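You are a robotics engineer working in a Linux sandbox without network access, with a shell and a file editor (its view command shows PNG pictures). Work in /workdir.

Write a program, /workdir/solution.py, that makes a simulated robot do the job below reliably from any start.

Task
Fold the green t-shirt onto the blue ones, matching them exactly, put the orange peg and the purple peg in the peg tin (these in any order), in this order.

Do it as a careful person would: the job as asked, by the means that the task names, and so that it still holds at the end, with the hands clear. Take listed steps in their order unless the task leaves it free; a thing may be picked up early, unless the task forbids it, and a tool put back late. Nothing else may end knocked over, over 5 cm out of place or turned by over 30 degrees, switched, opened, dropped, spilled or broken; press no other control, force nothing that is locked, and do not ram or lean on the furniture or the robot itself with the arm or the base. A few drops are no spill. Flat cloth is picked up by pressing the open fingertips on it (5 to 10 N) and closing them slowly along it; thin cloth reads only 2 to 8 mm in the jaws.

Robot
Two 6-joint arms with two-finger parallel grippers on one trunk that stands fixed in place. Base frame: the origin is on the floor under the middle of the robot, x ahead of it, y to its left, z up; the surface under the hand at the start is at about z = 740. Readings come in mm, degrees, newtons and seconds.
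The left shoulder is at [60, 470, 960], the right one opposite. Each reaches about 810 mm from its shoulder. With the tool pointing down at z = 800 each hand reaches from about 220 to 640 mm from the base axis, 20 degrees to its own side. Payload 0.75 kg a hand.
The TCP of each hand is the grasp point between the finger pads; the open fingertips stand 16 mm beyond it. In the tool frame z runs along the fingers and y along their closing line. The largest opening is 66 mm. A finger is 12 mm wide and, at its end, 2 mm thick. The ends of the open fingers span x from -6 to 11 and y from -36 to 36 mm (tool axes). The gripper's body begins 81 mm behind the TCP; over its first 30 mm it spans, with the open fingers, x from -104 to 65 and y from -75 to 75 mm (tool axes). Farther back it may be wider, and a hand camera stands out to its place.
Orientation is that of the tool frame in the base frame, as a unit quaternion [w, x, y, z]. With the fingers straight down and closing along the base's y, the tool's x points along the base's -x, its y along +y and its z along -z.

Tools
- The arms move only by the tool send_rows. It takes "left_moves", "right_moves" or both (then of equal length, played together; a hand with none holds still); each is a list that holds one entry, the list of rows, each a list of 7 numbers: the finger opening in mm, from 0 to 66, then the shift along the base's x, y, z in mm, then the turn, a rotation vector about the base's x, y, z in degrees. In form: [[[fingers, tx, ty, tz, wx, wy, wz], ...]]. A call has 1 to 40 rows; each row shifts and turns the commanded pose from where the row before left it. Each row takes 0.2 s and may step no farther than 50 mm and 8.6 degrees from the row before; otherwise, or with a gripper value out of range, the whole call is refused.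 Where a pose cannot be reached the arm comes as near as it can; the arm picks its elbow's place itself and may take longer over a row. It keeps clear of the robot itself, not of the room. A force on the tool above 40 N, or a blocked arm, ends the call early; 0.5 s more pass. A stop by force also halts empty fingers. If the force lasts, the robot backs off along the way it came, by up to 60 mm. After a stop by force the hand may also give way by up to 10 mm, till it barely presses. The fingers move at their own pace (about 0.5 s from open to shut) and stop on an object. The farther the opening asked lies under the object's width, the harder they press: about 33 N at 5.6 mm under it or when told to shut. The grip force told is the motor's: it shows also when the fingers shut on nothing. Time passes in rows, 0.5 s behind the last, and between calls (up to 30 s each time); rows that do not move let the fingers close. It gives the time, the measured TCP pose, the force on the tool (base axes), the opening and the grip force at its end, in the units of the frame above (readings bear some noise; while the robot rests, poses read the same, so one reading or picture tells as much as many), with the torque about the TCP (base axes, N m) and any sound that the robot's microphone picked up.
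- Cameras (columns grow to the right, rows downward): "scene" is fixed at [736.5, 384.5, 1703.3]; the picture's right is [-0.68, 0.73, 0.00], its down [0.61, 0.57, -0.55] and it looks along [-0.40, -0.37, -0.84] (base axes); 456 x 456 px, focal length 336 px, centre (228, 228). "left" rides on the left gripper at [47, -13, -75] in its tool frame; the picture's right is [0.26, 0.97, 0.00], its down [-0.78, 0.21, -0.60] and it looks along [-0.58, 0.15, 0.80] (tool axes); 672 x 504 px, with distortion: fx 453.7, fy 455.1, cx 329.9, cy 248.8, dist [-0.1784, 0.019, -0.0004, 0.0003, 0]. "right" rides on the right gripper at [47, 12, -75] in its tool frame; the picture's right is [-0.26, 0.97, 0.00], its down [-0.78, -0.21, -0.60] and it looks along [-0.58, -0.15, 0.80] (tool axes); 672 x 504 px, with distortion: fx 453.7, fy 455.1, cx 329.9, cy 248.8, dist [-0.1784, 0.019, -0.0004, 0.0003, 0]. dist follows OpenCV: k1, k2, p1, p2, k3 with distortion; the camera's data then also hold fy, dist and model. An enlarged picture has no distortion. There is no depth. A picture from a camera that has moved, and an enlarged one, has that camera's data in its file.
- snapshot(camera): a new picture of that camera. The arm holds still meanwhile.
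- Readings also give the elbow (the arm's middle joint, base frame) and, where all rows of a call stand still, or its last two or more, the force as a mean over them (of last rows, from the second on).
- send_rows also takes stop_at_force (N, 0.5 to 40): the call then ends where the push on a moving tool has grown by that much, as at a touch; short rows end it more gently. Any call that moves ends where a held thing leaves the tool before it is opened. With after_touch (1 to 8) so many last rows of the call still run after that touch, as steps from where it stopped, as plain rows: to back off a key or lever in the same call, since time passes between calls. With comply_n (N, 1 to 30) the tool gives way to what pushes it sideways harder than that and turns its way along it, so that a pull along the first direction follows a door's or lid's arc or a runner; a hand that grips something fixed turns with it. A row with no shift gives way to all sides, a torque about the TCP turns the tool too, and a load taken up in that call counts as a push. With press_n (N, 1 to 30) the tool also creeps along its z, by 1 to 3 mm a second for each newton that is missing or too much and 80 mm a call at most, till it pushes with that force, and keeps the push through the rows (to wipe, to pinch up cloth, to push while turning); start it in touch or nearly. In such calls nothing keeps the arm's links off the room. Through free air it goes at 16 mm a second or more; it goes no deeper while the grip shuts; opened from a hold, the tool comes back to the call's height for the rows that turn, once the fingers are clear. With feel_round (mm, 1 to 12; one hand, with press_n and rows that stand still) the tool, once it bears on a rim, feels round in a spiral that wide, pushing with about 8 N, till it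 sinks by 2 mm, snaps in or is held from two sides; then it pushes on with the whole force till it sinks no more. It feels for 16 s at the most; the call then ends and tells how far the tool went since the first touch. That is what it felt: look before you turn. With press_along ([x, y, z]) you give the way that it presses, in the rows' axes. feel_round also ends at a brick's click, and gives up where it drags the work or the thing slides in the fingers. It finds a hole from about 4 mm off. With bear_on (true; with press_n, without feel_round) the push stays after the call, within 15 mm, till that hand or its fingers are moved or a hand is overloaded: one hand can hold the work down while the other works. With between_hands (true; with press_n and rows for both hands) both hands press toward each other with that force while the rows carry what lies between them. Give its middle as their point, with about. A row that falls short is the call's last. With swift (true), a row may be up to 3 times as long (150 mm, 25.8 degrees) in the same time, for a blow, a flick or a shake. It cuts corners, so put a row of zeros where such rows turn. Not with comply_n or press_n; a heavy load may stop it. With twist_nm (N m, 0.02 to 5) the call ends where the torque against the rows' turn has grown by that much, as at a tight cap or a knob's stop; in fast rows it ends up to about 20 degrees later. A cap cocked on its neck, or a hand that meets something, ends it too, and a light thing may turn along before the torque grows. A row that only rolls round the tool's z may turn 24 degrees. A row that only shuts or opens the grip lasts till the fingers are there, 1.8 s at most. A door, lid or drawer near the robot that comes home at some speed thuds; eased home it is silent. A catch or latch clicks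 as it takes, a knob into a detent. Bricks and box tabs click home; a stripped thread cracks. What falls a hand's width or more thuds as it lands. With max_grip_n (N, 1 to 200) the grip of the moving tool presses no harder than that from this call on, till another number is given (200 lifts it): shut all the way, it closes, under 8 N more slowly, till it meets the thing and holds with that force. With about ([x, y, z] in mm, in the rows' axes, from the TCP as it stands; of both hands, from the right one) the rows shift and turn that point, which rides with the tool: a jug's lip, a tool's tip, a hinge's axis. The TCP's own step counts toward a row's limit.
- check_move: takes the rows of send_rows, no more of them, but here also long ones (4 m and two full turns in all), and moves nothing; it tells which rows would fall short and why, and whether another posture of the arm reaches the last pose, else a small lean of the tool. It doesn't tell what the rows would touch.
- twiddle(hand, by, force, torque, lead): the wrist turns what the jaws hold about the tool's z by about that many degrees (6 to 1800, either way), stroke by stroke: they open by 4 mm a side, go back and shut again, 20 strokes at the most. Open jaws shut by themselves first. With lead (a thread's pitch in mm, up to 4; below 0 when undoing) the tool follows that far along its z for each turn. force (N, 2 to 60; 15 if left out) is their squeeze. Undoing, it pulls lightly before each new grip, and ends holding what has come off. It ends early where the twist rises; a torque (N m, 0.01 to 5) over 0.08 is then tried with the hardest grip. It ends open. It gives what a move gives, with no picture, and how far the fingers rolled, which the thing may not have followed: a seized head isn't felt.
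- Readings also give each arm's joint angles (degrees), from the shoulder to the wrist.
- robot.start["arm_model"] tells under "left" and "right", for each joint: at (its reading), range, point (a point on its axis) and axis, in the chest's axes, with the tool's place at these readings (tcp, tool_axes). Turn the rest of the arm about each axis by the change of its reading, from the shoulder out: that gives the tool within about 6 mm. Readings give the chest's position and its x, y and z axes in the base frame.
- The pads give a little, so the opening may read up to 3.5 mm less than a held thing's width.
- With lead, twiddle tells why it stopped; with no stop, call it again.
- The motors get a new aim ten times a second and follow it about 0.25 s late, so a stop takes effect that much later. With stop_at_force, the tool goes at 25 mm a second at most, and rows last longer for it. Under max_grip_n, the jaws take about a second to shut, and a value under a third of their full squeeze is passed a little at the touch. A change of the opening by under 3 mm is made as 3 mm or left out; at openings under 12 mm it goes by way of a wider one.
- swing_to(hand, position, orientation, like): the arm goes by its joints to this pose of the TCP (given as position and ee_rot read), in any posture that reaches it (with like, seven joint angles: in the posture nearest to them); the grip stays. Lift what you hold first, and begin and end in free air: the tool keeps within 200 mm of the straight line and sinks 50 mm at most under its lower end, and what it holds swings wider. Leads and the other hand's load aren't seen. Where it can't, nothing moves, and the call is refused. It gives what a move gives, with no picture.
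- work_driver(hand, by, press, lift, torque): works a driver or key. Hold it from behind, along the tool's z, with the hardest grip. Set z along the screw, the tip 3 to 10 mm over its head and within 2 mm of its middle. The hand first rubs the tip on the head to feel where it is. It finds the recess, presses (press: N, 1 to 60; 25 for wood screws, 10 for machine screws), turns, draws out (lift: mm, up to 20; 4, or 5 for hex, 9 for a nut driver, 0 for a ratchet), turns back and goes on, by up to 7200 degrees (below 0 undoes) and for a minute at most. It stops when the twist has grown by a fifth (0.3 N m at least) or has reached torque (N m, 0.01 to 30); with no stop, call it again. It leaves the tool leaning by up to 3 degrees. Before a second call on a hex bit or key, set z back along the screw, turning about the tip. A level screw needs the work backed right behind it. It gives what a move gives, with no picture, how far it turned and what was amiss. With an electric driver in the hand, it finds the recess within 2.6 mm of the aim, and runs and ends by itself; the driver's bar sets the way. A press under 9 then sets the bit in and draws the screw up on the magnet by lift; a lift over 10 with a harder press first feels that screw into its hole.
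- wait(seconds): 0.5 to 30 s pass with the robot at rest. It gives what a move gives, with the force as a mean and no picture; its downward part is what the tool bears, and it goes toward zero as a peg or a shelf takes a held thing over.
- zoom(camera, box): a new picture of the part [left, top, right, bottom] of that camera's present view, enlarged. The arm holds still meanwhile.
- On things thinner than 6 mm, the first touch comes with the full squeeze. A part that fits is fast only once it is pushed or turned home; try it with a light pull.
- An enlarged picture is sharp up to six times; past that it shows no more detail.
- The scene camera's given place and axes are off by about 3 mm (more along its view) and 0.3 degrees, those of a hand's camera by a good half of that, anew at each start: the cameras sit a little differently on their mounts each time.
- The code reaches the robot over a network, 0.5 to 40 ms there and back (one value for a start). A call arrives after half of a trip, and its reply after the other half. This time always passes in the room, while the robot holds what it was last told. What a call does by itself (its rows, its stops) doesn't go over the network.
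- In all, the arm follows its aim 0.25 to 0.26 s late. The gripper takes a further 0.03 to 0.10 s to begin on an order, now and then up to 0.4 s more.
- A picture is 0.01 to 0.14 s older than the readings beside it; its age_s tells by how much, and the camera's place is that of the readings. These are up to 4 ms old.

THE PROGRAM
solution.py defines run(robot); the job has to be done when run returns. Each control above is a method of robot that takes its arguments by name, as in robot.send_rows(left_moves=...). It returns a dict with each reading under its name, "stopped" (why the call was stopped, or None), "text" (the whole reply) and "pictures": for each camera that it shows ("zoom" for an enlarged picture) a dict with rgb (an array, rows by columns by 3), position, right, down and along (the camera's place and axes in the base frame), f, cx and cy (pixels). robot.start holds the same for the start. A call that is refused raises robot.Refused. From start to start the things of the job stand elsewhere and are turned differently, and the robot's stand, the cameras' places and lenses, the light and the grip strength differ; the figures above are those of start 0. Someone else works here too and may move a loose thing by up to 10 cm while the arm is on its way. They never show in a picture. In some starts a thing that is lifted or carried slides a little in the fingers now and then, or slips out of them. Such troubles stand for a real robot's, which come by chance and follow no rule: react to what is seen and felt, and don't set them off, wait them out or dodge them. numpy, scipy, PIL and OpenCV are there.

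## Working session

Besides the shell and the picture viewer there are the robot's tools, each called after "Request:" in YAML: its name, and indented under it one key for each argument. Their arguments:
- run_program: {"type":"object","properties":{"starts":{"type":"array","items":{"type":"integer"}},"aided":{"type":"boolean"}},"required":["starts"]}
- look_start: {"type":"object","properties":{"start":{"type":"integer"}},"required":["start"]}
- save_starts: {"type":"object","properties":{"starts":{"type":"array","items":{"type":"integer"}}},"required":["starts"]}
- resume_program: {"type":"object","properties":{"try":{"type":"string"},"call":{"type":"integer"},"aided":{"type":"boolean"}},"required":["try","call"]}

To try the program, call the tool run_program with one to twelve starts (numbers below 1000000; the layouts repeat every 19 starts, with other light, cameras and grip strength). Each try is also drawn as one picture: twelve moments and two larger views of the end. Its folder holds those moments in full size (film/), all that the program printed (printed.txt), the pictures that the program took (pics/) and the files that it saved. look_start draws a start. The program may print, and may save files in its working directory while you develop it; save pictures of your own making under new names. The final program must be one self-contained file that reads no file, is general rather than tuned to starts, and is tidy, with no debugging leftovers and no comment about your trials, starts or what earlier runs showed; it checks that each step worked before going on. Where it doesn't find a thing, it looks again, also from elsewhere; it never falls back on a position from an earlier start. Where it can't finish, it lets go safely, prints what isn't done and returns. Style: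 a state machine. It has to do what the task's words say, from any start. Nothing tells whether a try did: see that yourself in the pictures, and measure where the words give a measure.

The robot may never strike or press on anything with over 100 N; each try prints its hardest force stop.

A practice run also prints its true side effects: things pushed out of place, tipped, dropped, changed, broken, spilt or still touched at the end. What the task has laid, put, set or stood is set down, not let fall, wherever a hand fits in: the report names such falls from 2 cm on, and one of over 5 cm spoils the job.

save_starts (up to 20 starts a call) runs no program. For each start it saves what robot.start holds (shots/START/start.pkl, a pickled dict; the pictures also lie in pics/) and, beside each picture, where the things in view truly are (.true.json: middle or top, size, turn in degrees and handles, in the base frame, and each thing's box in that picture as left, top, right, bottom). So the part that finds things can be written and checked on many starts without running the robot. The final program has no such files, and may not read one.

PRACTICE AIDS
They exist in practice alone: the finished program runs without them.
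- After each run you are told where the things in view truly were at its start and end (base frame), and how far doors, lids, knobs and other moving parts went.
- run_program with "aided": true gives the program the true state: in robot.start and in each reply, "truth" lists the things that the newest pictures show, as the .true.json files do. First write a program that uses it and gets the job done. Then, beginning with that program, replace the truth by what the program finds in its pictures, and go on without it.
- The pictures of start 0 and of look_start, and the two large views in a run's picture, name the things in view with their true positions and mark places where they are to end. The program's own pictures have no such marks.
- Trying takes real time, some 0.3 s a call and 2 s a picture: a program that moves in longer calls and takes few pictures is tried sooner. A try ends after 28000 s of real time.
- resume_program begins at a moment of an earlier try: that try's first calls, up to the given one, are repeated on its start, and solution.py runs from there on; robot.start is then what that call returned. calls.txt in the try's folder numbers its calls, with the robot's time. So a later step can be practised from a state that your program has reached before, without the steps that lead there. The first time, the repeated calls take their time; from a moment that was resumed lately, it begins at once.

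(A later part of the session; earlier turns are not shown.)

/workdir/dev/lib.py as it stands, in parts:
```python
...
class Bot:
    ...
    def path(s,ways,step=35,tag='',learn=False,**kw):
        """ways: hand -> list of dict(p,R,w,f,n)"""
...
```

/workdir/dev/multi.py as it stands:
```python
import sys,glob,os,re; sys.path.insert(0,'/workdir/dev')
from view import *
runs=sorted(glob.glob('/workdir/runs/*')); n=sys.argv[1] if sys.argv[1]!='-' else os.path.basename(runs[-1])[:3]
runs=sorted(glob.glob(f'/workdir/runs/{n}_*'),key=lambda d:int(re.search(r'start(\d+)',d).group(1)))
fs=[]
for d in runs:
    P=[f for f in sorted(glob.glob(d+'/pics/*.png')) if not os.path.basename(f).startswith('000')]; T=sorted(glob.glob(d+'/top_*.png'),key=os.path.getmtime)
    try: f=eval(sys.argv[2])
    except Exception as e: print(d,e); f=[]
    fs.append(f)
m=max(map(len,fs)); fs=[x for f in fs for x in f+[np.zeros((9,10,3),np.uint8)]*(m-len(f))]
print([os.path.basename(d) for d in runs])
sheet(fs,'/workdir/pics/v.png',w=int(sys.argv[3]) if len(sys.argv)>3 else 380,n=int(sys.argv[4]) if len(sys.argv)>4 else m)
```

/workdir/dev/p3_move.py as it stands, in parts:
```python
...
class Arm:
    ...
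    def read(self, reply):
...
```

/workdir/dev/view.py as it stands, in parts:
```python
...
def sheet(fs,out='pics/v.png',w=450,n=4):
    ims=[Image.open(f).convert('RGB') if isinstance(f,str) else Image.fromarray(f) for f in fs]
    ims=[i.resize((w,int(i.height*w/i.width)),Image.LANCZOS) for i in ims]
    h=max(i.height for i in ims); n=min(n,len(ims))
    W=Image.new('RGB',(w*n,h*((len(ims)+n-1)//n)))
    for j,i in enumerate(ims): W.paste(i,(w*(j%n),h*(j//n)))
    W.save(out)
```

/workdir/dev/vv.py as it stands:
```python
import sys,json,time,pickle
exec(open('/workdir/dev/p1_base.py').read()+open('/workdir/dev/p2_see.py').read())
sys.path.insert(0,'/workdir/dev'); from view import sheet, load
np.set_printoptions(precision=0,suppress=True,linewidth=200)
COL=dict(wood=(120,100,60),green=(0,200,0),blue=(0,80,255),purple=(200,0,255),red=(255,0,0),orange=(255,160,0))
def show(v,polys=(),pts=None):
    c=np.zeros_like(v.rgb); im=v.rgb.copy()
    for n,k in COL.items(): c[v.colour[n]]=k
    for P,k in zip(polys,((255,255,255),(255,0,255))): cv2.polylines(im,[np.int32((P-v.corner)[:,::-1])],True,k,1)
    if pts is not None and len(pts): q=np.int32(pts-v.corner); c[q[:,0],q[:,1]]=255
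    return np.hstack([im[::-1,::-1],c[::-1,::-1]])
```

```bash
cd /workdir; cut -c1-230 runs/016_start7/log.txt | head -120
```

```text
   0.0 {'du': 10, 'hem_end': 450, 'hem_lift': 0.65, 'hem_bite': 33, 'slip': 3, 'hem_z': 35, 'grab': 'A', 'pin': False, 'lean': 35, 'bite': 38, 'lay': 60, 'end_v': -12}
   0.0 STATE CLEAR_PEGS call 0
   3.0   travel<park l tip=[372. 586. 942.] e=[2. 3. 2.] Fz=0 w=66.0 
   5.1   travel<park r tip=[ 461. -322.  936.] e=[-3.  1. -4.] Fz=-0 w=66.0 
   5.1 SEE open (200,-13,-0.5) | true hem [203, -172, 742] [205, 161, 742] neck [638, -8, 742] top 748
   7.3   travel<park l tip=[296. 703. 943.] e=[ 3. -0.  3.] Fz=-0 w=66.0 
   7.3 SEE orange scene None | true [250.0, 306.0, 748.0] -179.0
  10.9   travel<find_peg l tip=[313. 212. 990.] e=[-2.  2. -0.] Fz=-1 w=66.0 
  10.9 SEE orange hand None | true [250.0, 306.0, 748.0] -179.0
  13.1   travel<find_peg l tip=[315. 394. 991.] e=[-0. -1.  1.] Fz=1 w=66.0 
  13.1 SEE orange hand (201,505,-82.4) | true [250.0, 306.0, 748.0] -179.0
  15.9   travel<park l tip=[296. 703. 939.] e=[ 3.  0. -1.] Fz=-0 w=66.0 
  15.9 SEE purple scene (394,232,-29.4) | true [396.0, 241.0, 748.0] -29.0
  15.9 STATE CENTRE_SHIRT call 11
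  15.9 STATE FOLD_RIGHT call 11
  17.6   travel<aim_at_edge r tip=[ 529. -268.  800.] e=[-5. -2. -5.] Fz=2 w=46.1 
  18.5   aim_at_edge<pinch r tip=[ 531. -267.  779.] e=[-3. -0. -1.] Fz=1 w=46.1 
  18.5 SEE shift [0. 8.]
  19.9   touch_down<pinch r tip=[ 540. -256.  751.] e=[6. 2. 4.] Fz=1 w=46.1 
  21.4   touch_down<pinch r tip=[ 542. -255.  743.] e=[8. 3. 4.] Fz=8 w=45.9 press 
  23.2   pinch<fold_side r tip=[ 542. -236.  742.] e=[ 8. -1.  4.] Fz=8 w=3.1 press 
  27.1   fold_side<fold_right r tip=[547.  24. 755.] e=[ 1. -3. -7.] Fz=2 w=3.1 
  29.8   fold_side<fold_right r tip=[525.  26. 817.] e=[ -1.  -3. -15.] Fz=-2 w=35.0 
  32.3   travel<park r tip=[ 368. -166.  939.] e=[ 4.  0. -1.] Fz=0 w=35.0 
  32.3 SEE fold1 (204,-14,-1.0) L=451 [108.  84.] share 0.97 hold 512 | true hem [212, -92, 748] [211, 155, 742] neck [638, -14, 742] top 768
  32.3 STATE FOLD_LEFT call 21
  36.3   travel<aim_at_edge l tip=[535. 234. 795.] e=[-10.   4. -10.] Fz=1 w=46.4 
  37.2   aim_at_edge<pinch l tip=[533. 235. 768.] e=[-11.   4. -12.] Fz=1 w=46.4 
  37.2 SEE shift [2. 5.]
  38.6   touch_down<pinch l tip=[543. 236. 745.] e=[-3.  1. -2.] Fz=1 w=46.4 
  40.2   touch_down<pinch l tip=[545. 235. 741.] e=[-1. -0.  5.] Fz=8 w=46.2 press 
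  41.9   pinch<fold_side l tip=[553. 210. 742.] e=[ 7. -2.  3.] Fz=6 w=2.4 press 
  45.9   fold_side<fold_left l tip=[552. -52. 757.] e=[ 0. -2. -5.] Fz=1 w=2.2 
  49.4   fold_side<fold_left l tip=[531. -53. 815.] e=[ -0.   0. -17.] Fz=-2 w=35.2 
  53.6   travel<park l tip=[376. 588. 949.] e=[6. 5. 9.] Fz=-3 w=35.2 
  53.6 SEE fold2 (205,-1,-3.9) L=451 [115.  85.  94.  93.] share 1.00 hold 324 | true hem [215, -87, 747] [222, 46, 746] neck [639, -26, 742] top 767
  53.6 STATE FOLD_HEM call 31
  56.6   travel<aim_at_edge r tip=[ 266. -109.  805.] e=[-1.  1. -3.] Fz=1 w=54.2 
  57.5   aim_at_edge<pinch r tip=[ 265. -109.  780.] e=[-2.  0. -2.] Fz=2 w=54.2 
  57.5 SEE shift [-0. 16.]
  59.0   touch_down<pinch r tip=[272. -88. 752.] e=[5. 5. 2.] Fz=2 w=54.2 
  60.5   touch_down<pinch r tip=[273. -87. 744.] e=[5. 6. 6.] Fz=15 w=55.1 press 
  62.2   pinch<fold_hem r tip=[275. -61. 743.] e=[6. 5. 4.] Fz=9 w=4.6 press 
  64.4   fold_hem<run r tip=[270. -62. 755.] e=[1. 7. 3.] Fz=2 w=4.4 
  67.7   travel<aim_at_edge l tip=[276.  84. 796.] e=[ -5.   2. -12.] Fz=2 w=54.6 
  68.7   aim_at_edge<pinch l tip=[277.  81. 779.] e=[-4. -1. -3.] Fz=2 w=54.6 
  68.7 SEE shift [-0. -7.]
  70.1   touch_down<pinch l tip=[283.  69. 751.] e=[ 3. -6.  2.] Fz=2 w=54.6 
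  71.6   touch_down<pinch l tip=[283.  69. 742.] e=[ 3. -6.  6.] Fz=14 w=55.3 press 
  73.4   pinch<fold_hem l tip=[285.  42. 743.] e=[ 6. -7.  3.] Fz=8 w=6.3 press 
  75.5   fold_hem<run l tip=[279.  43. 756.] e=[ 1. -8.  4.] Fz=1 w=5.8 
  83.4   fold_hem<run r tip=[579. -82. 773.] e=[ 0. -2. -2.] Fz=2 w=4.2 
  83.4   fold_hem<run l tip=[590.  40. 778.] e=[ 2. -0.  3.] Fz=3 w=4.9 
  86.6   fold_hem<run r tip=[ 570. -162.  859.] e=[-3. -2. -6.] Fz=-2 w=24.5 
  86.6   fold_hem<run l tip=[590. 123. 853.] e=[ -3.   3. -12.] Fz=-2 w=24.0 
  92.4   travel<park l tip=[461. 616. 937.] e=[-3. -1. -3.] Fz=-0 w=24.0 
  99.7   travel<park r tip=[ 461. -325.  940.] e=[-3. -2. -0.] Fz=-1 w=24.5 
  99.7 SEE half (203,15,-7.3) L=221 [116. 100.  71.  93.] share 0.95 hold 320 | true hem [628, -94, 762] [645, 13, 750] neck [630, -28, 742] top 788
  99.7 STATE STACK call 50
 102.5   travel<park r tip=[ 372. -587.  945.] e=[ 1. -4.  5.] Fz=0 w=24.5 
 102.5 SEE blue scene (290,-397,2.2) | true [299.0, -388.0, 771.0] -86.0
 105.9   travel<aim_at_edge r tip=[ 519. -119.  811.] e=[-10.   4. -13.] Fz=2 w=66.0 
 106.9   aim_at_edge<pinch r tip=[ 521. -121.  793.] e=[-8.  2. -6.] Fz=2 w=66.0 
 106.9 SEE shift [ 1. 34.]
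 108.3   touch_down<pinch r tip=[539. -88. 772.] e=[9. 1. 6.] Fz=1 w=66.0 
 109.9   touch_down<pinch r tip=[540. -87. 764.] e=[10.  3. 10.] Fz=10 w=66.0 press 
 111.7   pinch<stack r tip=[548. -60. 749.] e=[14.  3. 13.] Fz=9 w=7.3 
 111.7 NOTE grabbed | true hem [632, -75, 761] [647, 28, 751] neck [632, -14, 742] top 789
 115.5   stack<run r tip=[ 417. -180.  995.] e=[ 5. -6.  4.] Fz=1 w=7.0 
 115.5 NOTE lifted | true hem [508, -191, 993] [487, -190, 766] neck [495, -196, 921] top 1030
 119.0   stack<run r tip=[ 295. -484. 1004.] e=[ 1. -7. 11.] Fz=1 w=7.0 
 119.0 NOTE over | true hem [380, -476, 992] [375, -451, 784] neck [364, -519, 931] top 1039
 122.9   stack<run r tip=[ 293. -304.  795.] e=[ 6.  9. -5.] Fz=3 w=6.6 
 122.9 NOTE laid | true hem [350, -285, 773] [374, -452, 783] neck [372, -372, 783] top 837
 125.6   stack<run r tip=[ 286. -217.  898.] e=[ 2.  7. -2.] Fz=-3 w=24.7 
 125.6 STATE SQUARE_UP call 66
 128.3   travel<park r tip=[ 371. -358.  938.] e=[ 1. -1. -2.] Fz=-1 w=24.7 
 128.3 SEE end (-53,-361,-0.6) L=195 [132. 143.  81. 130.] share 0.73 hold 210 | true hem [355, -282, 769] [374, -452, 783] neck [374, -371, 783] top 836
 128.3    centre on pile [12. 32.] yaw -2.8
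 128.3 STATE FETCH_PEG call 68
 130.5   travel<park l tip=[364. 775. 942.] e=[0. 1. 2.] Fz=-1 w=24.0 
 130.5 SEE orange scene None | true [250.0, 306.0, 748.0] -179.0
 134.8   travel<find_peg l tip=[317. 206. 992.] e=[ 2. -4.  2.] Fz=-2 w=66.0 
 134.8 SEE orange hand None | true [250.0, 306.0, 748.0] -179.0
 136.9   travel<find_peg l tip=[312. 396. 991.] e=[-3.  1.  1.] Fz=1 w=66.0 
 136.9 SEE orange hand (200,504,-83.1) | true [250.0, 306.0, 748.0] -179.0
 140.4   travel<pick_peg l tip=[204. 482. 852.] e=[ 2. -2. 34.] Fz=3 w=66.0 
 141.6   pick_peg<fetch_peg l tip=[204. 482. 851.] e=[ 2. -2. 58.] Fz=2 w=46.1 
 141.6 SEE orange hand None | true [250.0, 306.0, 748.0] -179.0
 141.6 STATE FETCH_PEG call 77
 147.3   travel<park l tip=[300. 700. 979.] e=[ 6. -4. 39.] Fz=-2 w=46.1 
 147.3 SEE orange scene None | true [250.0, 306.0, 748.0] -179.0
 150.9   travel<find_peg l tip=[ 332.  211. 1017.] e=[17.  1. 27.] Fz=-2 w=66.0 
 150.9 SEE orange hand None | true [250.0, 306.0, 748.0] -179.0
 153.1   travel<find_peg l tip=[ 321.  392. 1024.] e=[ 6. -3. 34.] Fz=1 w=66.0 
 153.1 SEE orange hand (201,504,-83.8) | true [250.0, 306.0, 748.0] -179.0
 157.0   travel<pick_peg l tip=[186. 476. 889.] e=[-17.  -7.  71.] Fz=1 w=55.9 
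 158.3   pick_peg<fetch_peg l tip=[185. 477. 888.] e=[-17.  -7.  95.] Fz=1 w=46.1 
 158.3 SEE orange hand None | true [250.0, 306.0, 748.0] -179.0
 158.3 STATE FETCH_PEG call 86
 163.9   travel<park l tip=[306. 686. 994.] e=[ 13. -17.  54.] Fz=-1 w=46.1 
 163.9 SEE orange scene None | true [250.0, 306.0, 748.0] -179.0
 167.9   travel<find_peg l tip=[ 341.  219. 1024.] e=[26.  9. 34.] Fz=-2 w=66.0 
 167.9 SEE orange hand None | true [250.0, 306.0, 748.0] -179.0
 170.1   travel<find_peg l tip=[ 326.  393. 1032.] e=[11. -2. 42.] Fz=-0 w=66.0 
 170.1 SEE orange hand (202,506,-82.8) | true [250.0, 306.0, 748.0] -179.0
 174.1   travel<pick_peg l tip=[166. 471. 905.] e=[-38. -16.  87.] Fz=2 w=45.7 
 174.8   pick_peg<fetch_peg l tip=[166. 471. 904.] e=[-38. -15. 111.] Fz=1 w=45.7 
 174.8 SEE orange hand None | true [250.0, 306.0, 748.0] -179.0
 174.8 STATE FETCH_PEG call 95
 180.5   travel<park l tip=[309. 669. 989.] e=[ 16. -34.  49.] Fz=-1 w=45.7 
 180.5 SEE orange scene None | true [250.0, 306.0, 748.0] -179.0
 184.3   travel<find_peg l tip=[ 335.  220. 1012.] e=[20. 10. 22.] Fz=-2 w=65.6 
 184.3 SEE orange hand None | true [250.0, 306.0, 748.0] -179.0
 186.5   travel<find_peg l tip=[ 321.  390. 1026.] e=[ 6. -5. 36.] Fz=1 w=65.6 
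 186.5 SEE orange hand (201,504,-83.4) | true [250.0, 306.0, 748.0] -179.0
 190.0   travel<pick_peg l tip=[150. 464. 930.] e=[-53. -20. 112.] Fz=-0 w=55.8 
 191.2   pick_peg<fetch_peg l tip=[149. 465. 930.] e=[-54. -19. 137.] Fz=-0 w=45.7 
 191.2 SEE orange hand None | true [250.0, 306.0, 748.0] -179.0
 191.2 STATE FETCH_PEG call 104
```

```bash
cd /workdir && python3 dev/multi.py 016 '[t for t in T if re.search("fold2|half|grabbed|lifted|laid|end",t)][:6]' 260 6
```

```text
['016_start3', '016_start7', '016_start24', '016_start26', '016_start45', '016_start49', '016_start64', '016_start66']
```

View /workdir/pics/v.png

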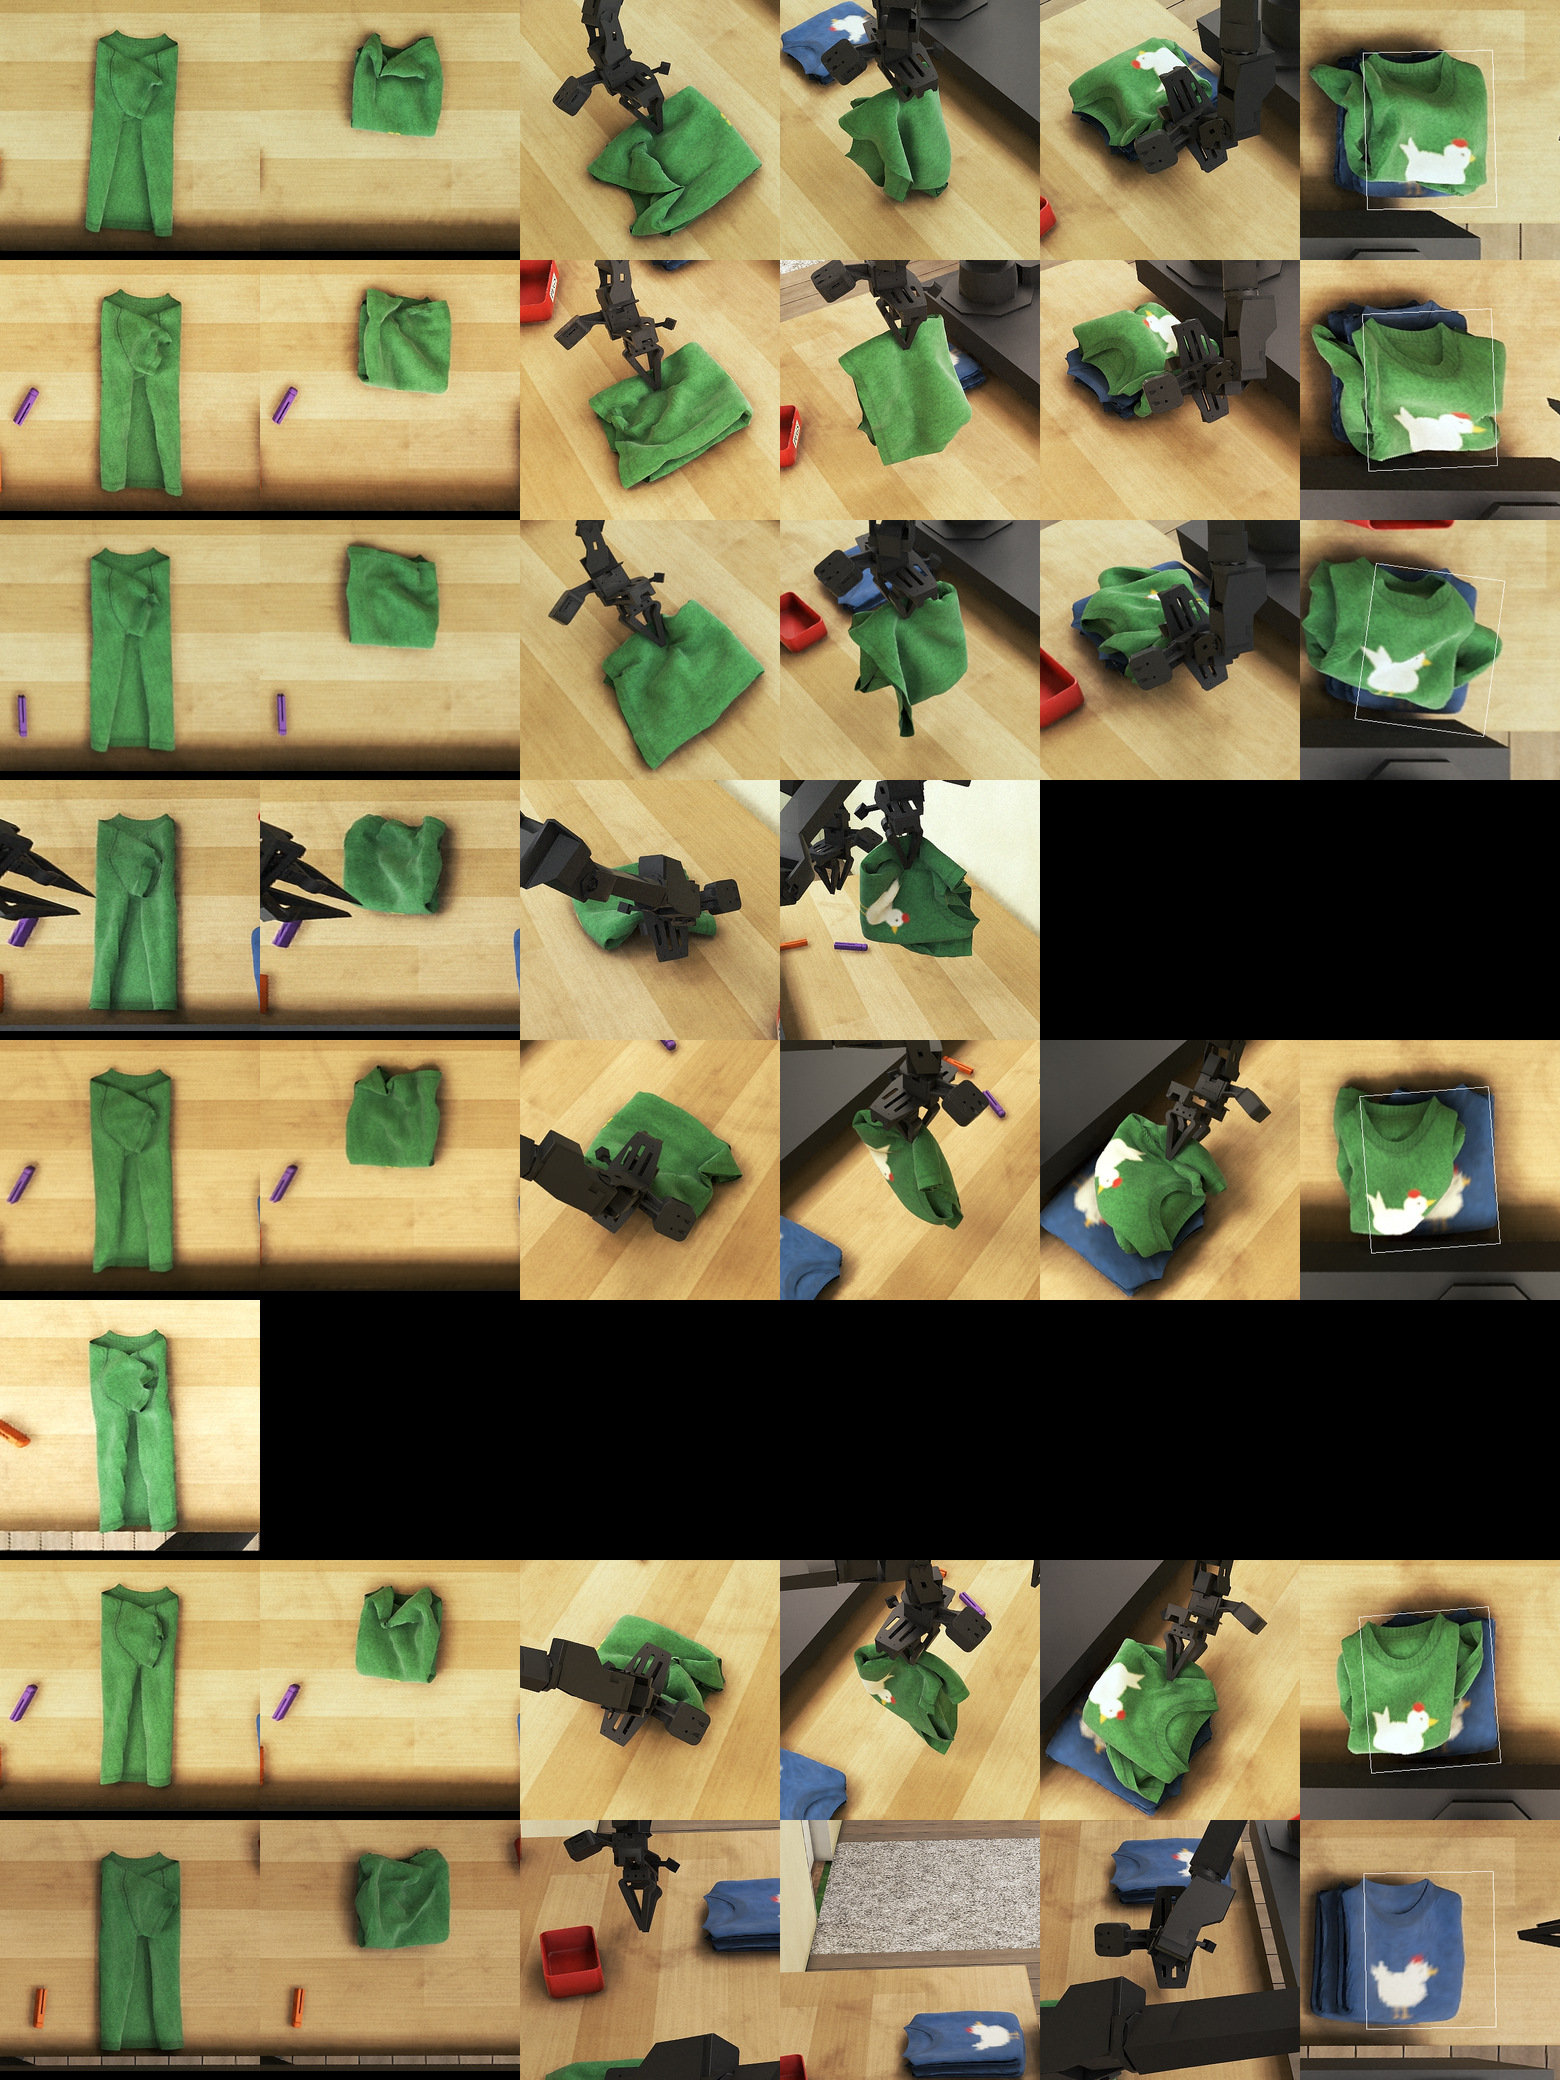

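```bash
cd /workdir && for k in 3 24 49 26 66; do echo == $k; grep -n -B3 -A2 -E 'STOP|Trouble|Error' runs/016_start$k/log.txt | cut -c1-250 | head -24; done; echo; grep -A12 'STATE STACK' runs/016_start66/log.txt | cut -c1-200; grep -h -E 'SEE (shift|half|fold2)' runs/016_start{3,24,45,64,66,26}/log.txt | cut -c1-170
```

```text
== 3
14-  16.6   pick_peg<clear_pegs l tip=[274. 182. 781.] e=[ 4. -5. -0.] Fz=-3 w=13.8 
15-  18.9   set_peg<clear_pegs l tip=[302. 450. 783.] e=[ 2. -0.  5.] Fz=-3 w=13.8 
16-  20.4   set_peg<clear_pegs l tip=[298. 451. 743.] e=[-2.  1.  2.] Fz=22 w=13.8 
17:  21.2   set_peg<clear_pegs l tip=[297. 461. 744.] e=[0. 0. 0.] Fz=-1 w=31.3 STOP stopped in row 1 (left hand): the force on the tool passed its limit at 51 N (the readings are from after the stop); the commanded
18-  21.2 STATE CLEAR_PEGS call 15
19-  23.8   travel<park l tip=[394. 469. 939.] e=[ 4. -1. -1.] Fz=-1 w=40.4 
== 24
147- 235.6   pick_peg<fetch_peg l tip=[281. 239. 791.] e=[-2. -2. -2.] Fz=3 w=45.9 
148- 235.6 SEE purple hand (289,242,0.4) | true [288.0, 241.0, 748.0] -178.0
149- 237.5   pick_peg<fetch_peg l tip=[290. 244. 740.] e=[ 1.  2. -3.] Fz=10 w=46.2 
150: 238.3   pick_peg<fetch_peg l tip=[291. 252. 740.] e=[0. 0. 0.] Fz=-0 w=26.7 STOP stopped in row 1 (left hand): the force on the tool passed its limit at 48 N (the readings are from after the stop); the commanded
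151- 239.5   pick_peg<fetch_peg l tip=[293. 253. 811.] e=[2. 1. 0.] Fz=-2 w=45.9 
152- 239.5 STATE FETCH_PEG call 134
== 49
14-  15.7   pick_peg<clear_pegs l tip=[405. 178. 782.] e=[ 0. -0.  1.] Fz=-3 w=14.0 
15-  17.0   set_peg<clear_pegs l tip=[419. 268. 783.] e=[-1. -2.  5.] Fz=-2 w=14.0 
16-  18.5   set_peg<clear_pegs l tip=[417. 272. 742.] e=[-3.  2.  1.] Fz=10 w=14.0 
17:  19.3   set_peg<clear_pegs l tip=[411. 277. 742.] e=[0. 0. 0.] Fz=1 w=32.8 STOP stopped in row 1 (left hand): the force on the tool passed its limit at 47 N (the readings are from after the stop); the commanded
18-  19.3 STATE CLEAR_PEGS call 15
19-  24.3   travel<park l tip=[470. 320. 946.] e=[ 6. -3.  6.] Fz=-3 w=39.8 
--
101-    mark(s,st); return f(s)
102-                       ~^^^
103-  File "solution.py", line 812, in fold_hem
104:    raise Trouble("the shirt's edge cannot be picked up")
105:<run_path>.Trouble: the shirt's edge cannot be picked up
106-
== 26
== 66

 106.2 STATE STACK call 55
 108.2   travel<park r tip=[ 495. -470.  942.] e=[ 5. -0.  2.] Fz=0 w=24.3 
 108.2 SEE blue scene (346,-487,0.9) | true [343.0, -493.0, 771.0] -91.0
 112.8   travel<stack l tip=[530.  21. 797.] e=[-12.   2. -10.] Fz=1 w=0.0 
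 114.1   touch_down<stack l tip=[531.  22. 746.] e=[-11.   2. -13.] Fz=7 w=0.0 
 115.7   touch_down<stack l tip=[532.  21. 746.] e=[-10.   1.   9.] Fz=8 w=0.0 press 
 117.8   travel<aim_at_edge r tip=[ 532. -415.  818.] e=[-4.  1. -6.] Fz=1 w=65.8 
 118.7   aim_at_edge<pinch r tip=[ 533. -416.  795.] e=[-2. -1. -3.] Fz=1 w=65.8 
 118.7 SEE shift None
 119.8   touch_down<pinch r tip=[ 536. -416.  766.] e=[ 1. -1. -0.] Fz=1 w=65.8 
 121.3   touch_down<pinch r tip=[ 535. -416.  755.] e=[-1. -1.  6.] Fz=12 w=65.0 press 
 123.1   pinch<stack r tip=[ 535. -391.  734.] e=[-0. -3.  4.] Fz=14 w=0.0 
 124.4   pinch<stack r tip=[ 536. -385.  794.] e=[0. 4. 4.] Fz=-2 w=25.1 
  44.9 SEE shift [-8.  2.]
  62.5 SEE shift [-6. -3.]
  77.5 SEE fold2 (203,8,-4.2) L=451 [105.  95.  95.  98.] share 0.96 hold 313 | true hem [206, -67, 747] [218, 90, 747] neck [633, -25, 742] top 767
  81.4 SEE shift [0. 9.]
  92.7 SEE shift [ 1. 10.]
 128.3 SEE half (182,37,-6.6) L=206 [101.  95.  79.  87.] share 0.91 hold 314 | true hem [633, -68, 742] [645, 28, 743] neck [610, -28, 742] top 784
 135.6 SEE shift [-1. -9.]
  47.5 SEE shift [-0. -1.]
  65.5 SEE shift [4. 1.]
  80.0 SEE fold2 (209,8,-1.0) L=451 [109.  96.  82.  87.] share 0.98 hold 301 | true hem [220, -52, 748] [224, 75, 747] neck [647, 0, 742] top 766
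  83.7 SEE shift [-0.  2.]
  94.5 SEE shift [0. 4.]
 124.7 SEE half (217,54,-4.0) L=228 [147. 131.  48.  71.] share 0.93 hold 300 | true hem [632, -57, 748] [662, 58, 742] neck [636, -17, 742] top 806
 132.1 SEE shift None
  12.3 SEE shift [-4. -0.]
  31.1 SEE shift [-4.  1.]
  45.8 SEE fold2 (208,7,-2.6) L=451 [103. 116.  70. 103.] share 0.96 hold 301 | true hem [214, -66, 747] [217, 42, 747] neck [637, -8, 742] top 771
  50.4 SEE shift [0. 6.]
  60.4 SEE shift [ 0. -3.]
  91.1 SEE half (208,-16,-1.7) L=221 [ 94.  84. 128. 104.] share 0.94 hold 318 | true hem [646, -71, 751] [642, 14, 742] neck [628, -12, 742] top 790
 104.2 SEE shift [-0. 13.]
  19.7 SEE shift [-4.  4.]
  39.3 SEE shift [0. 1.]
  52.7 SEE fold2 (216,-6,-3.0) L=451 [85. 97. 70. 94.] share 1.00 hold 268 | true hem [222, -62, 746] [236, 53, 753] neck [646, -21, 742] top 772
  57.3 SEE shift [0. 6.]
  67.4 SEE shift [ 0. -2.]
  97.9 SEE half (210,10,-5.7) L=208 [84. 87. 98. 91.] share 0.96 hold 283 | true hem [638, -49, 751] [624, -4, 752] neck [639, -24, 742] top 792
 110.8 SEE shift [1. 7.]
  27.1 SEE shift [-5. -6.]
  45.0 SEE shift [ 3. -1.]
  61.9 SEE fold2 (202,-15,0.1) L=451 [106.  95.  86.  82.] share 1.00 hold 233 | true hem [207, -64, 748] [216, 56, 750] neck [636, -22, 742] top 771
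  65.5 SEE shift [-0.  6.]
  77.1 SEE shift [0. 3.]
 106.2 SEE half (198,-10,-0.9) L=215 [ -2. 411.  86.  88.] share 0.97 hold 326 | true hem [656, -98, 742] [632, 36, 765] neck [635, -22, 742] top 790
 118.7 SEE shift None
  14.7 SEE shift [5. 8.]
  36.5 SEE shift [9. 8.]
  50.3 SEE fold2 (200,-12,-1.9) L=451 [ 96.  94. 103. 102.] share 1.00 hold 342 | true hem [217, -87, 747] [219, 68, 747] neck [641, -17, 742] top 767
  53.9 SEE shift [ 0. 13.]
  64.1 SEE shift [-0. -6.]
 101.0 SEE half (197,4,-4.9) L=223 [ 91.  88.  78. 258.] share 0.92 hold 326 | true hem [628, -97, 763] [632, 25, 746] neck [628, -21, 742] top 783
 105.6 SEE shift [ 1. 14.]
```

```bash
cd /workdir && python3 - <<'E'
import sys,glob; sys.path.insert(0,'dev')
from view import *
T=sorted(glob.glob('runs/016_start7/top_*orange*'))[:3]
sheet(T,'pics/v.png',w=400,n=3)
E
```

```text
(no output)
```

View /workdir/pics/v.png

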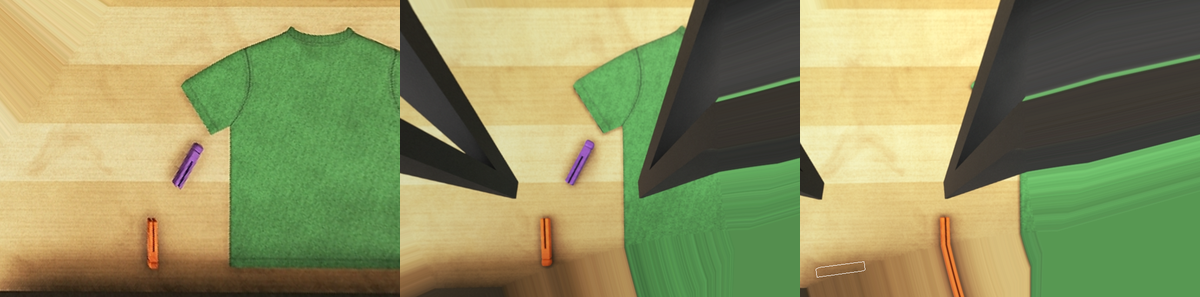

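```bash
cd /workdir && grep -A26 'STATE FOLD_HEM' runs/016_start49/log.txt | cut -c1-130; grep -E 'centre_shirt|SEE open' runs/016_start{3,24,49,66}/log.txt | cut -c10-170; tail -4 runs/016_start26/log.txt | cut -c1-200; grep -E 'SEE red|stow_peg' runs/016_start24/log.txt | cut -c1-150 | tail -32
```

```text
  90.0 STATE FOLD_HEM call 62
  92.7   travel<aim_at_edge r tip=[ 281. -140.  804.] e=[-1.  1. -3.] Fz=2 w=53.8 
  93.6   aim_at_edge<pinch r tip=[ 280. -140.  780.] e=[-1.  1. -2.] Fz=2 w=53.8 
  93.6 SEE shift None
  94.7   touch_down<pinch r tip=[ 281. -140.  748.] e=[-1.  0. -1.] Fz=2 w=53.8 
  96.3   touch_down<pinch r tip=[ 281. -141.  744.] e=[-1. -0.  5.] Fz=17 w=54.2 press 
  98.0   pinch<fold_hem r tip=[ 283. -110.  742.] e=[2. 4. 2.] Fz=9 w=0.0 press 
  99.3   pinch<fold_hem r tip=[ 284. -107.  793.] e=[3. 6. 3.] Fz=-2 w=25.0 
 100.2   travel<aim_at_edge r tip=[ 282. -138.  807.] e=[ 0. -1. -1.] Fz=-3 w=62.0 
 101.2   aim_at_edge<pinch r tip=[ 283. -137.  781.] e=[ 1. -1. -2.] Fz=2 w=62.0 
 101.2 SEE shift None
 102.3   touch_down<pinch r tip=[ 283. -137.  749.] e=[ 1. -1. -1.] Fz=2 w=62.0 
 103.8   touch_down<pinch r tip=[ 282. -138.  744.] e=[-0. -1.  5.] Fz=15 w=62.4 press 
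 105.5   pinch<fold_hem r tip=[ 282. -101.  742.] e=[2. 5. 4.] Fz=11 w=0.0 press 
 106.9   pinch<fold_hem r tip=[283. -99. 794.] e=[2. 7. 4.] Fz=-2 w=25.0 
 107.8   travel<aim_at_edge r tip=[ 282. -137.  807.] e=[ 0. -1. -0.] Fz=-2 w=61.6 
 108.7   aim_at_edge<pinch r tip=[ 283. -136.  780.] e=[ 1.  0. -3.] Fz=2 w=61.6 
 108.7 SEE shift None
 109.8   touch_down<pinch r tip=[ 283. -137.  748.] e=[ 1. -0. -1.] Fz=2 w=61.6 
 111.3   touch_down<pinch r tip=[ 283. -137.  744.] e=[ 1. -0.  6.] Fz=18 w=62.0 press 
 113.1   pinch<fold_hem r tip=[ 282. -100.  742.] e=[1. 6. 2.] Fz=7 w=0.0 press 
 114.4   pinch<fold_hem r tip=[282. -99. 794.] e=[2. 7. 4.] Fz=-2 w=25.0 
 114.4 Traceback (most recent call last):
  File "solution.py", line 1083, in run
    JOB[0]=job; job.run(FIRST[0]); log('FINISHED')
                ~~~~~~~^^^^^^^^^^
  File "solution.py", line 650, in run
start3/log.txt:   4.7 SEE open (184,-90,-1.3) | true hem [182, -257, 742] [189, 76, 742] neck [620, -99, 742] top 748
start3/log.txt:  23.8 SEE open (185,-90,-1.2) | true hem [182, -257, 742] [189, 76, 742] neck [620, -99, 742] top 748
start3/log.txt:  30.3   travel<centre_shirt l tip=[434.  40. 780.] e=[-2.  6. -5.] Fz=2 w=50.2 
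start3/log.txt:  31.6   touch_down<centre_shirt l tip=[436.  36. 744.] e=[-0.  2. -3.] Fz=4 w=50.2 
start3/log.txt:  33.2   touch_down<centre_shirt l tip=[437.  36. 744.] e=[0. 2. 6.] Fz=8 w=50.2 press 
start3/log.txt:  35.1   centre_shirt<run l tip=[453. 119. 744.] e=[ 5. -8.  3.] Fz=6 w=50.5 press 
start3/log.txt:  36.2   centre_shirt<run l tip=[458. 119. 788.] e=[  5.  -0. -12.] Fz=-1 w=49.8 
start3/log.txt:  39.4 SEE open (198,6,-4.1) | true hem [196, -164, 742] [212, 168, 742] neck [629, -28, 742] top 748
start24/log.txt:   4.5 SEE open (176,-117,-0.6) | true hem [181, -287, 742] [182, 46, 742] neck [616, -120, 742] top 748
start24/log.txt:  24.3 SEE open (176,-119,-0.2) | true hem [181, -287, 742] [182, 46, 742] neck [616, -120, 742] top 748
start24/log.txt:  31.9   travel<centre_shirt l tip=[425.   8. 770.] e=[ -9.   1. -15.] Fz=1 w=50.0 
start24/log.txt:  33.3   touch_down<centre_shirt l tip=[430.   7. 744.] e=[-4. -1. -3.] Fz=2 w=49.7 
start24/log.txt:  34.8   touch_down<centre_shirt l tip=[433.   4. 743.] e=[-1. -3.  7.] Fz=8 w=49.7 press 
start24/log.txt:  37.2   centre_shirt<run l tip=[457. 118. 742.] e=[ 1. -6.  3.] Fz=6 w=49.4 press 
start24/log.txt:  38.5   centre_shirt<run l tip=[459. 118. 788.] e=[  2.  -0. -12.] Fz=-3 w=50.0 
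start24/log.txt:  41.7 SEE open (201,-8,0.3) | true hem [213, -176, 742] [206, 156, 742] neck [639, -6, 742] top 748
start49/log.txt:   4.7 SEE open (235,-75,0.1) | true hem [231, -237, 742] [232, 96, 742] neck [666, -70, 742] top 748
start49/log.txt:  24.3 SEE open (235,-75,0.2) | true hem [231, -237, 742] [232, 96, 742] neck [666, -70, 742] top 748
start49/log.txt:  41.9 SEE open (235,-75,0.2) | true hem [231, -237, 742] [232, 96, 742] neck [666, -70, 742] top 748
start49/log.txt:  45.9   travel<centre_shirt l tip=[407.  42. 783.] e=[ 5.  5. -2.] Fz=2 w=49.9 
start49/log.txt:  47.2   touch_down<centre_shirt l tip=[403.  40. 744.] e=[ 1.  3. -3.] Fz=1 w=49.9 
start49/log.txt:  48.7   touch_down<centre_shirt l tip=[405.  37. 742.] e=[3. 1. 5.] Fz=8 w=49.9 press 
start49/log.txt:  50.4   centre_shirt<run l tip=[368.  99. 743.] e=[ 9. -7.  2.] Fz=6 w=49.9 press 
start49/log.txt:  51.8   centre_shirt<run l tip=[373.  97. 790.] e=[  5.  -2. -10.] Fz=-3 w=49.9 
start49/log.txt:  53.7 SEE open (204,-21,1.9) | true hem [209, -182, 742] [195, 151, 742] neck [631, -6, 742] top 747
start66/log.txt:   5.9 SEE open (208,-46,2.0) | true hem [214, -217, 742] [203, 116, 742] neck [643, -36, 742] top 748
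start66/log.txt:  12.3   travel<centre_shirt l tip=[375.  82. 780.] e=[-10.   3.  -5.] Fz=1 w=50.4 
start66/log.txt:  13.7   touch_down<centre_shirt l tip=[380.  80. 743.] e=[-5.  1. -4.] Fz=2 w=50.4 
start66/log.txt:  15.2   touch_down<centre_shirt l tip=[380.  79. 742.] e=[-4.  0.  6.] Fz=11 w=50.4 press 
start66/log.txt:  16.3   centre_shirt<run l tip=[371. 105. 742.] e=[ 1. -3.  0.] Fz=2 w=50.4 press 
start66/log.txt:  17.4   centre_shirt<run l tip=[374. 102. 796.] e=[ 3. -4. -4.] Fz=-3 w=50.4 
start66/log.txt:  21.6 SEE open (198,-20,1.6) | true hem [211, -193, 742] [194, 139, 742] neck [632, -15, 742] top 748
Refused: -11 is not a number from 0 to 456

 203.2   travel<stow_peg r tip=[ 523. -470.  815.] e=[ 2. -0. -0.] Fz=-1 w=14.3 
 203.2 SEE red hand None | true [509.0, -520.0, 762.0] -89.0
 207.2 SEE red scene (503,-520,-89.2) | true [509.0, -520.0, 762.0] -89.0
 211.2   travel<stow_peg r tip=[ 521. -519.  812.] e=[ 5.  1. -3.] Fz=1 w=14.3 
 211.2 SEE red hand (509,-466,89.1) | true [509.0, -520.0, 762.0] -89.0
 217.2   travel<stow_peg r tip=[ 522. -465.  814.] e=[ 1.  1. -1.] Fz=0 w=14.3 
 217.2 SEE red hand None | true [509.0, -520.0, 762.0] -89.0
 221.2 SEE red scene (503,-520,-89.2) | true [509.0, -520.0, 762.0] -89.0
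 224.6   stow_peg<run r tip=[ 519. -520.  795.] e=[ 3. -0. -3.] Fz=2 w=14.3 
 226.3   stow_peg<run r tip=[ 512. -522.  745.] e=[-3. -2. -2.] Fz=5 w=14.3 
 228.1   stow_peg<run r tip=[ 515. -522.  838.] e=[-1. -3.  1.] Fz=-3 w=26.2 
 264.7 SEE red scene (503,-518,-89.0) | true [508.0, -519.0, 762.0] -88.0
 269.2   pick_peg<stow_peg r tip=[331.  -2. 790.] e=[-2.  1. -3.] Fz=1 w=45.6 
 271.1   pick_peg<stow_peg r tip=[334.  -8. 745.] e=[ 1. -0.  2.] Fz=9 w=44.8 
 272.3   pick_peg<stow_peg r tip=[334.  -5. 745.] e=[1. 2. 2.] Fz=9 w=13.8 
 273.8   pick_peg<stow_peg r tip=[334.  -8. 779.] e=[ 0. -1. -2.] Fz=-2 w=13.8 
 276.1   stow_peg<run r tip=[ 524. -151.  782.] e=[ 4. -1.  4.] Fz=0 w=13.8 
 280.2   travel<stow_peg r tip=[ 492. -522.  815.] e=[ 1. -4.  0.] Fz=-2 w=14.0 
 280.2 SEE red hand None | true [508.0, -519.0, 762.0] -88.0
 283.5 SEE red scene (503,-518,-88.9) | true [508.0, -519.0, 762.0] -88.0
 286.6   travel<stow_peg r tip=[ 492. -518.  807.] e=[ 1.  1. -8.] Fz=2 w=14.0 
 286.6 SEE red hand None | true [508.0, -519.0, 762.0] -88.0
 289.9 SEE red scene (503,-518,-89.0) | true [508.0, -519.0, 762.0] -88.0
 293.0   travel<stow_peg r tip=[ 490. -517.  808.] e=[-1.  1. -7.] Fz=2 w=14.0 
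 293.0 SEE red hand None | true [508.0, -519.0, 762.0] -88.0
 296.3 SEE red scene (503,-518,-89.0) | true [508.0, -519.0, 762.0] -88.0
 299.4   travel<stow_peg r tip=[ 491. -517.  808.] e=[ 0.  1. -7.] Fz=1 w=14.0 
 299.4 SEE red hand None | true [508.0, -519.0, 762.0] -88.0
 302.7 SEE red scene (503,-518,-89.0) | true [508.0, -519.0, 762.0] -88.0
 305.5   stow_peg<run r tip=[ 490. -519.  791.] e=[-0.  0. -7.] Fz=1 w=14.0 
 307.2   stow_peg<run r tip=[ 494. -518.  749.] e=[4. 0. 2.] Fz=8 w=14.0 
 309.2   stow_peg<run r tip=[ 497. -518.  841.] e=[6. 0. 4.] Fz=-3 w=25.9 
```

```bash
cd /workdir && python3 - <<'E'
import sys,glob; sys.path.insert(0,'dev')
from view import *
T=sorted(glob.glob('runs/016_start49/top_*shift*'))+sorted(glob.glob('runs/016_start7/top_*shift*'))
sheet(T,'pics/v.png',w=260,n=5)
E
```

```text
(no output)
```

View /workdir/pics/v.png

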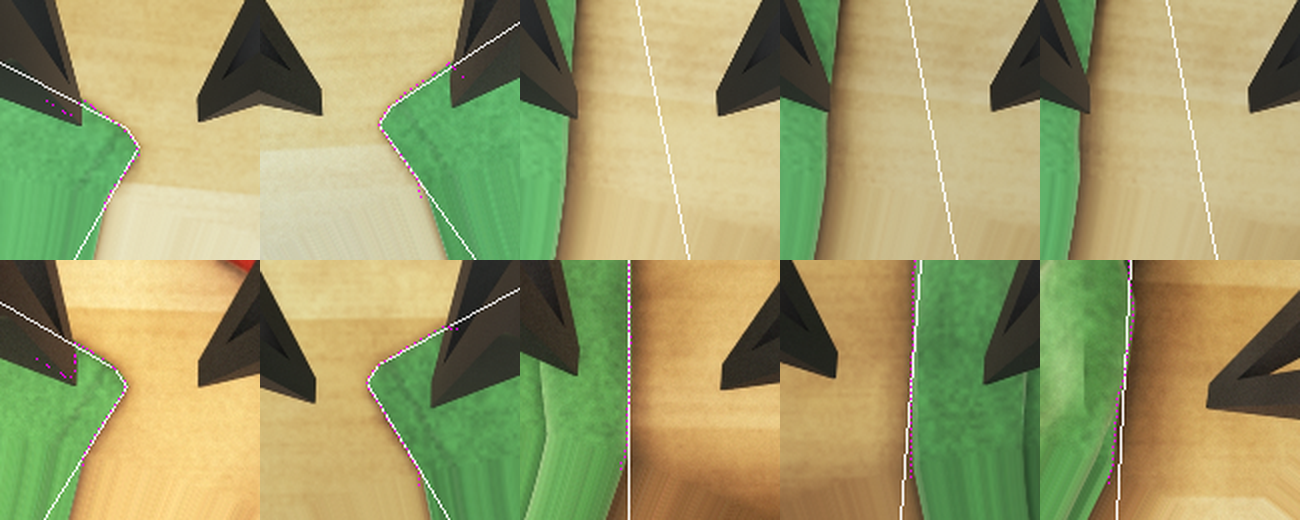

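```bash
cd /workdir
cat > /tmp/o.py <<'E'
import sys,glob,json,pickle
exec(open('/workdir/dev/vv.py').read())
import matplotlib; matplotlib.use('Agg')
E
python3 -c "import matplotlib" ; cat /tmp/t.py | head -30; ls runs/016_start7/pics | head; cat runs/016_start7/pics/$(ls runs/016_start7/pics | grep zoom.json | head -1)
```

```text
import sys,json,time,pickle
exec(open('/workdir/dev/p1_base.py').read()+open('/workdir/dev/p2_see.py').read())
np.set_printoptions(precision=0,suppress=True,linewidth=200)
def err(f,x,y,a,per=180): return 'None' if f is None else f'({f.x-x:.0f},{f.y-y:.0f},{wrap(f.yaw-a,per):.0f})'
for k in range(19):
    p=pickle.load(open(f'/workdir/shots/{k}/start.pkl','rb'))['pictures']['scene']
    T=json.load(open(f'/workdir/shots/{k}/pics/000_scene.true.json'))['things']; t=time.time()
    g=[o for o in T if o['name']=='green t-shirt'][0]; c=np.array(g['own_corners'])[:,:2]; O=(c[0]+c[1])/2
    s=f"{k:2d} shirt"+err(see_open_shirt(TopView(p,(150,750,-500,350),3)),*O,bearing(np.array(g['neck'][:2])-O))
    v=TopView(p,(140,700,-100,560),8)
    for n in ('orange','purple'):
        o=[o for o in T if o['name']==n+' peg'][0]; s+=' '+n+err(see_peg(v,n),*o['centre'][:2],o['yaw'])
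    o=max([o for o in T if o['name']=='folded blue t-shirt'],key=lambda o:o['centre'][2]); s+=' pile'+err(see_pile(TopView(p,(120,600,-760,-200),30)),*o['centre'][:2],o['yaw']+90)
    o=[o for o in T if o['name']=='wash tin'][0]; s+=' tin'+err(see_tin(TopView(p,(350,800,-700,-150),30)),*o['top'][:2],o['yaw'])
    print(s,'%.1fs'%(time.time()-t))
000_left.json
000_left.png
000_right.json
000_right.png
000_scene.json
000_scene.png
004_zoom.json
004_zoom.png
006_zoom.json
006_zoom.png
{"position": [734.4, 545.5, 1526.5], "right": [-0.7936, 0.6085, 0.0], "down": [0.4284, 0.5587, -0.7101], "along": [-0.4321, -0.5635, -0.7041], "f": 491.0, "cx": 283.9, "cy": 129.1, "age_s": 0.046}Traceback (most recent call last):
  File "<string>", line 1, in <module>
    import matplotlib
ModuleNotFoundError: No module named 'matplotlib'
```

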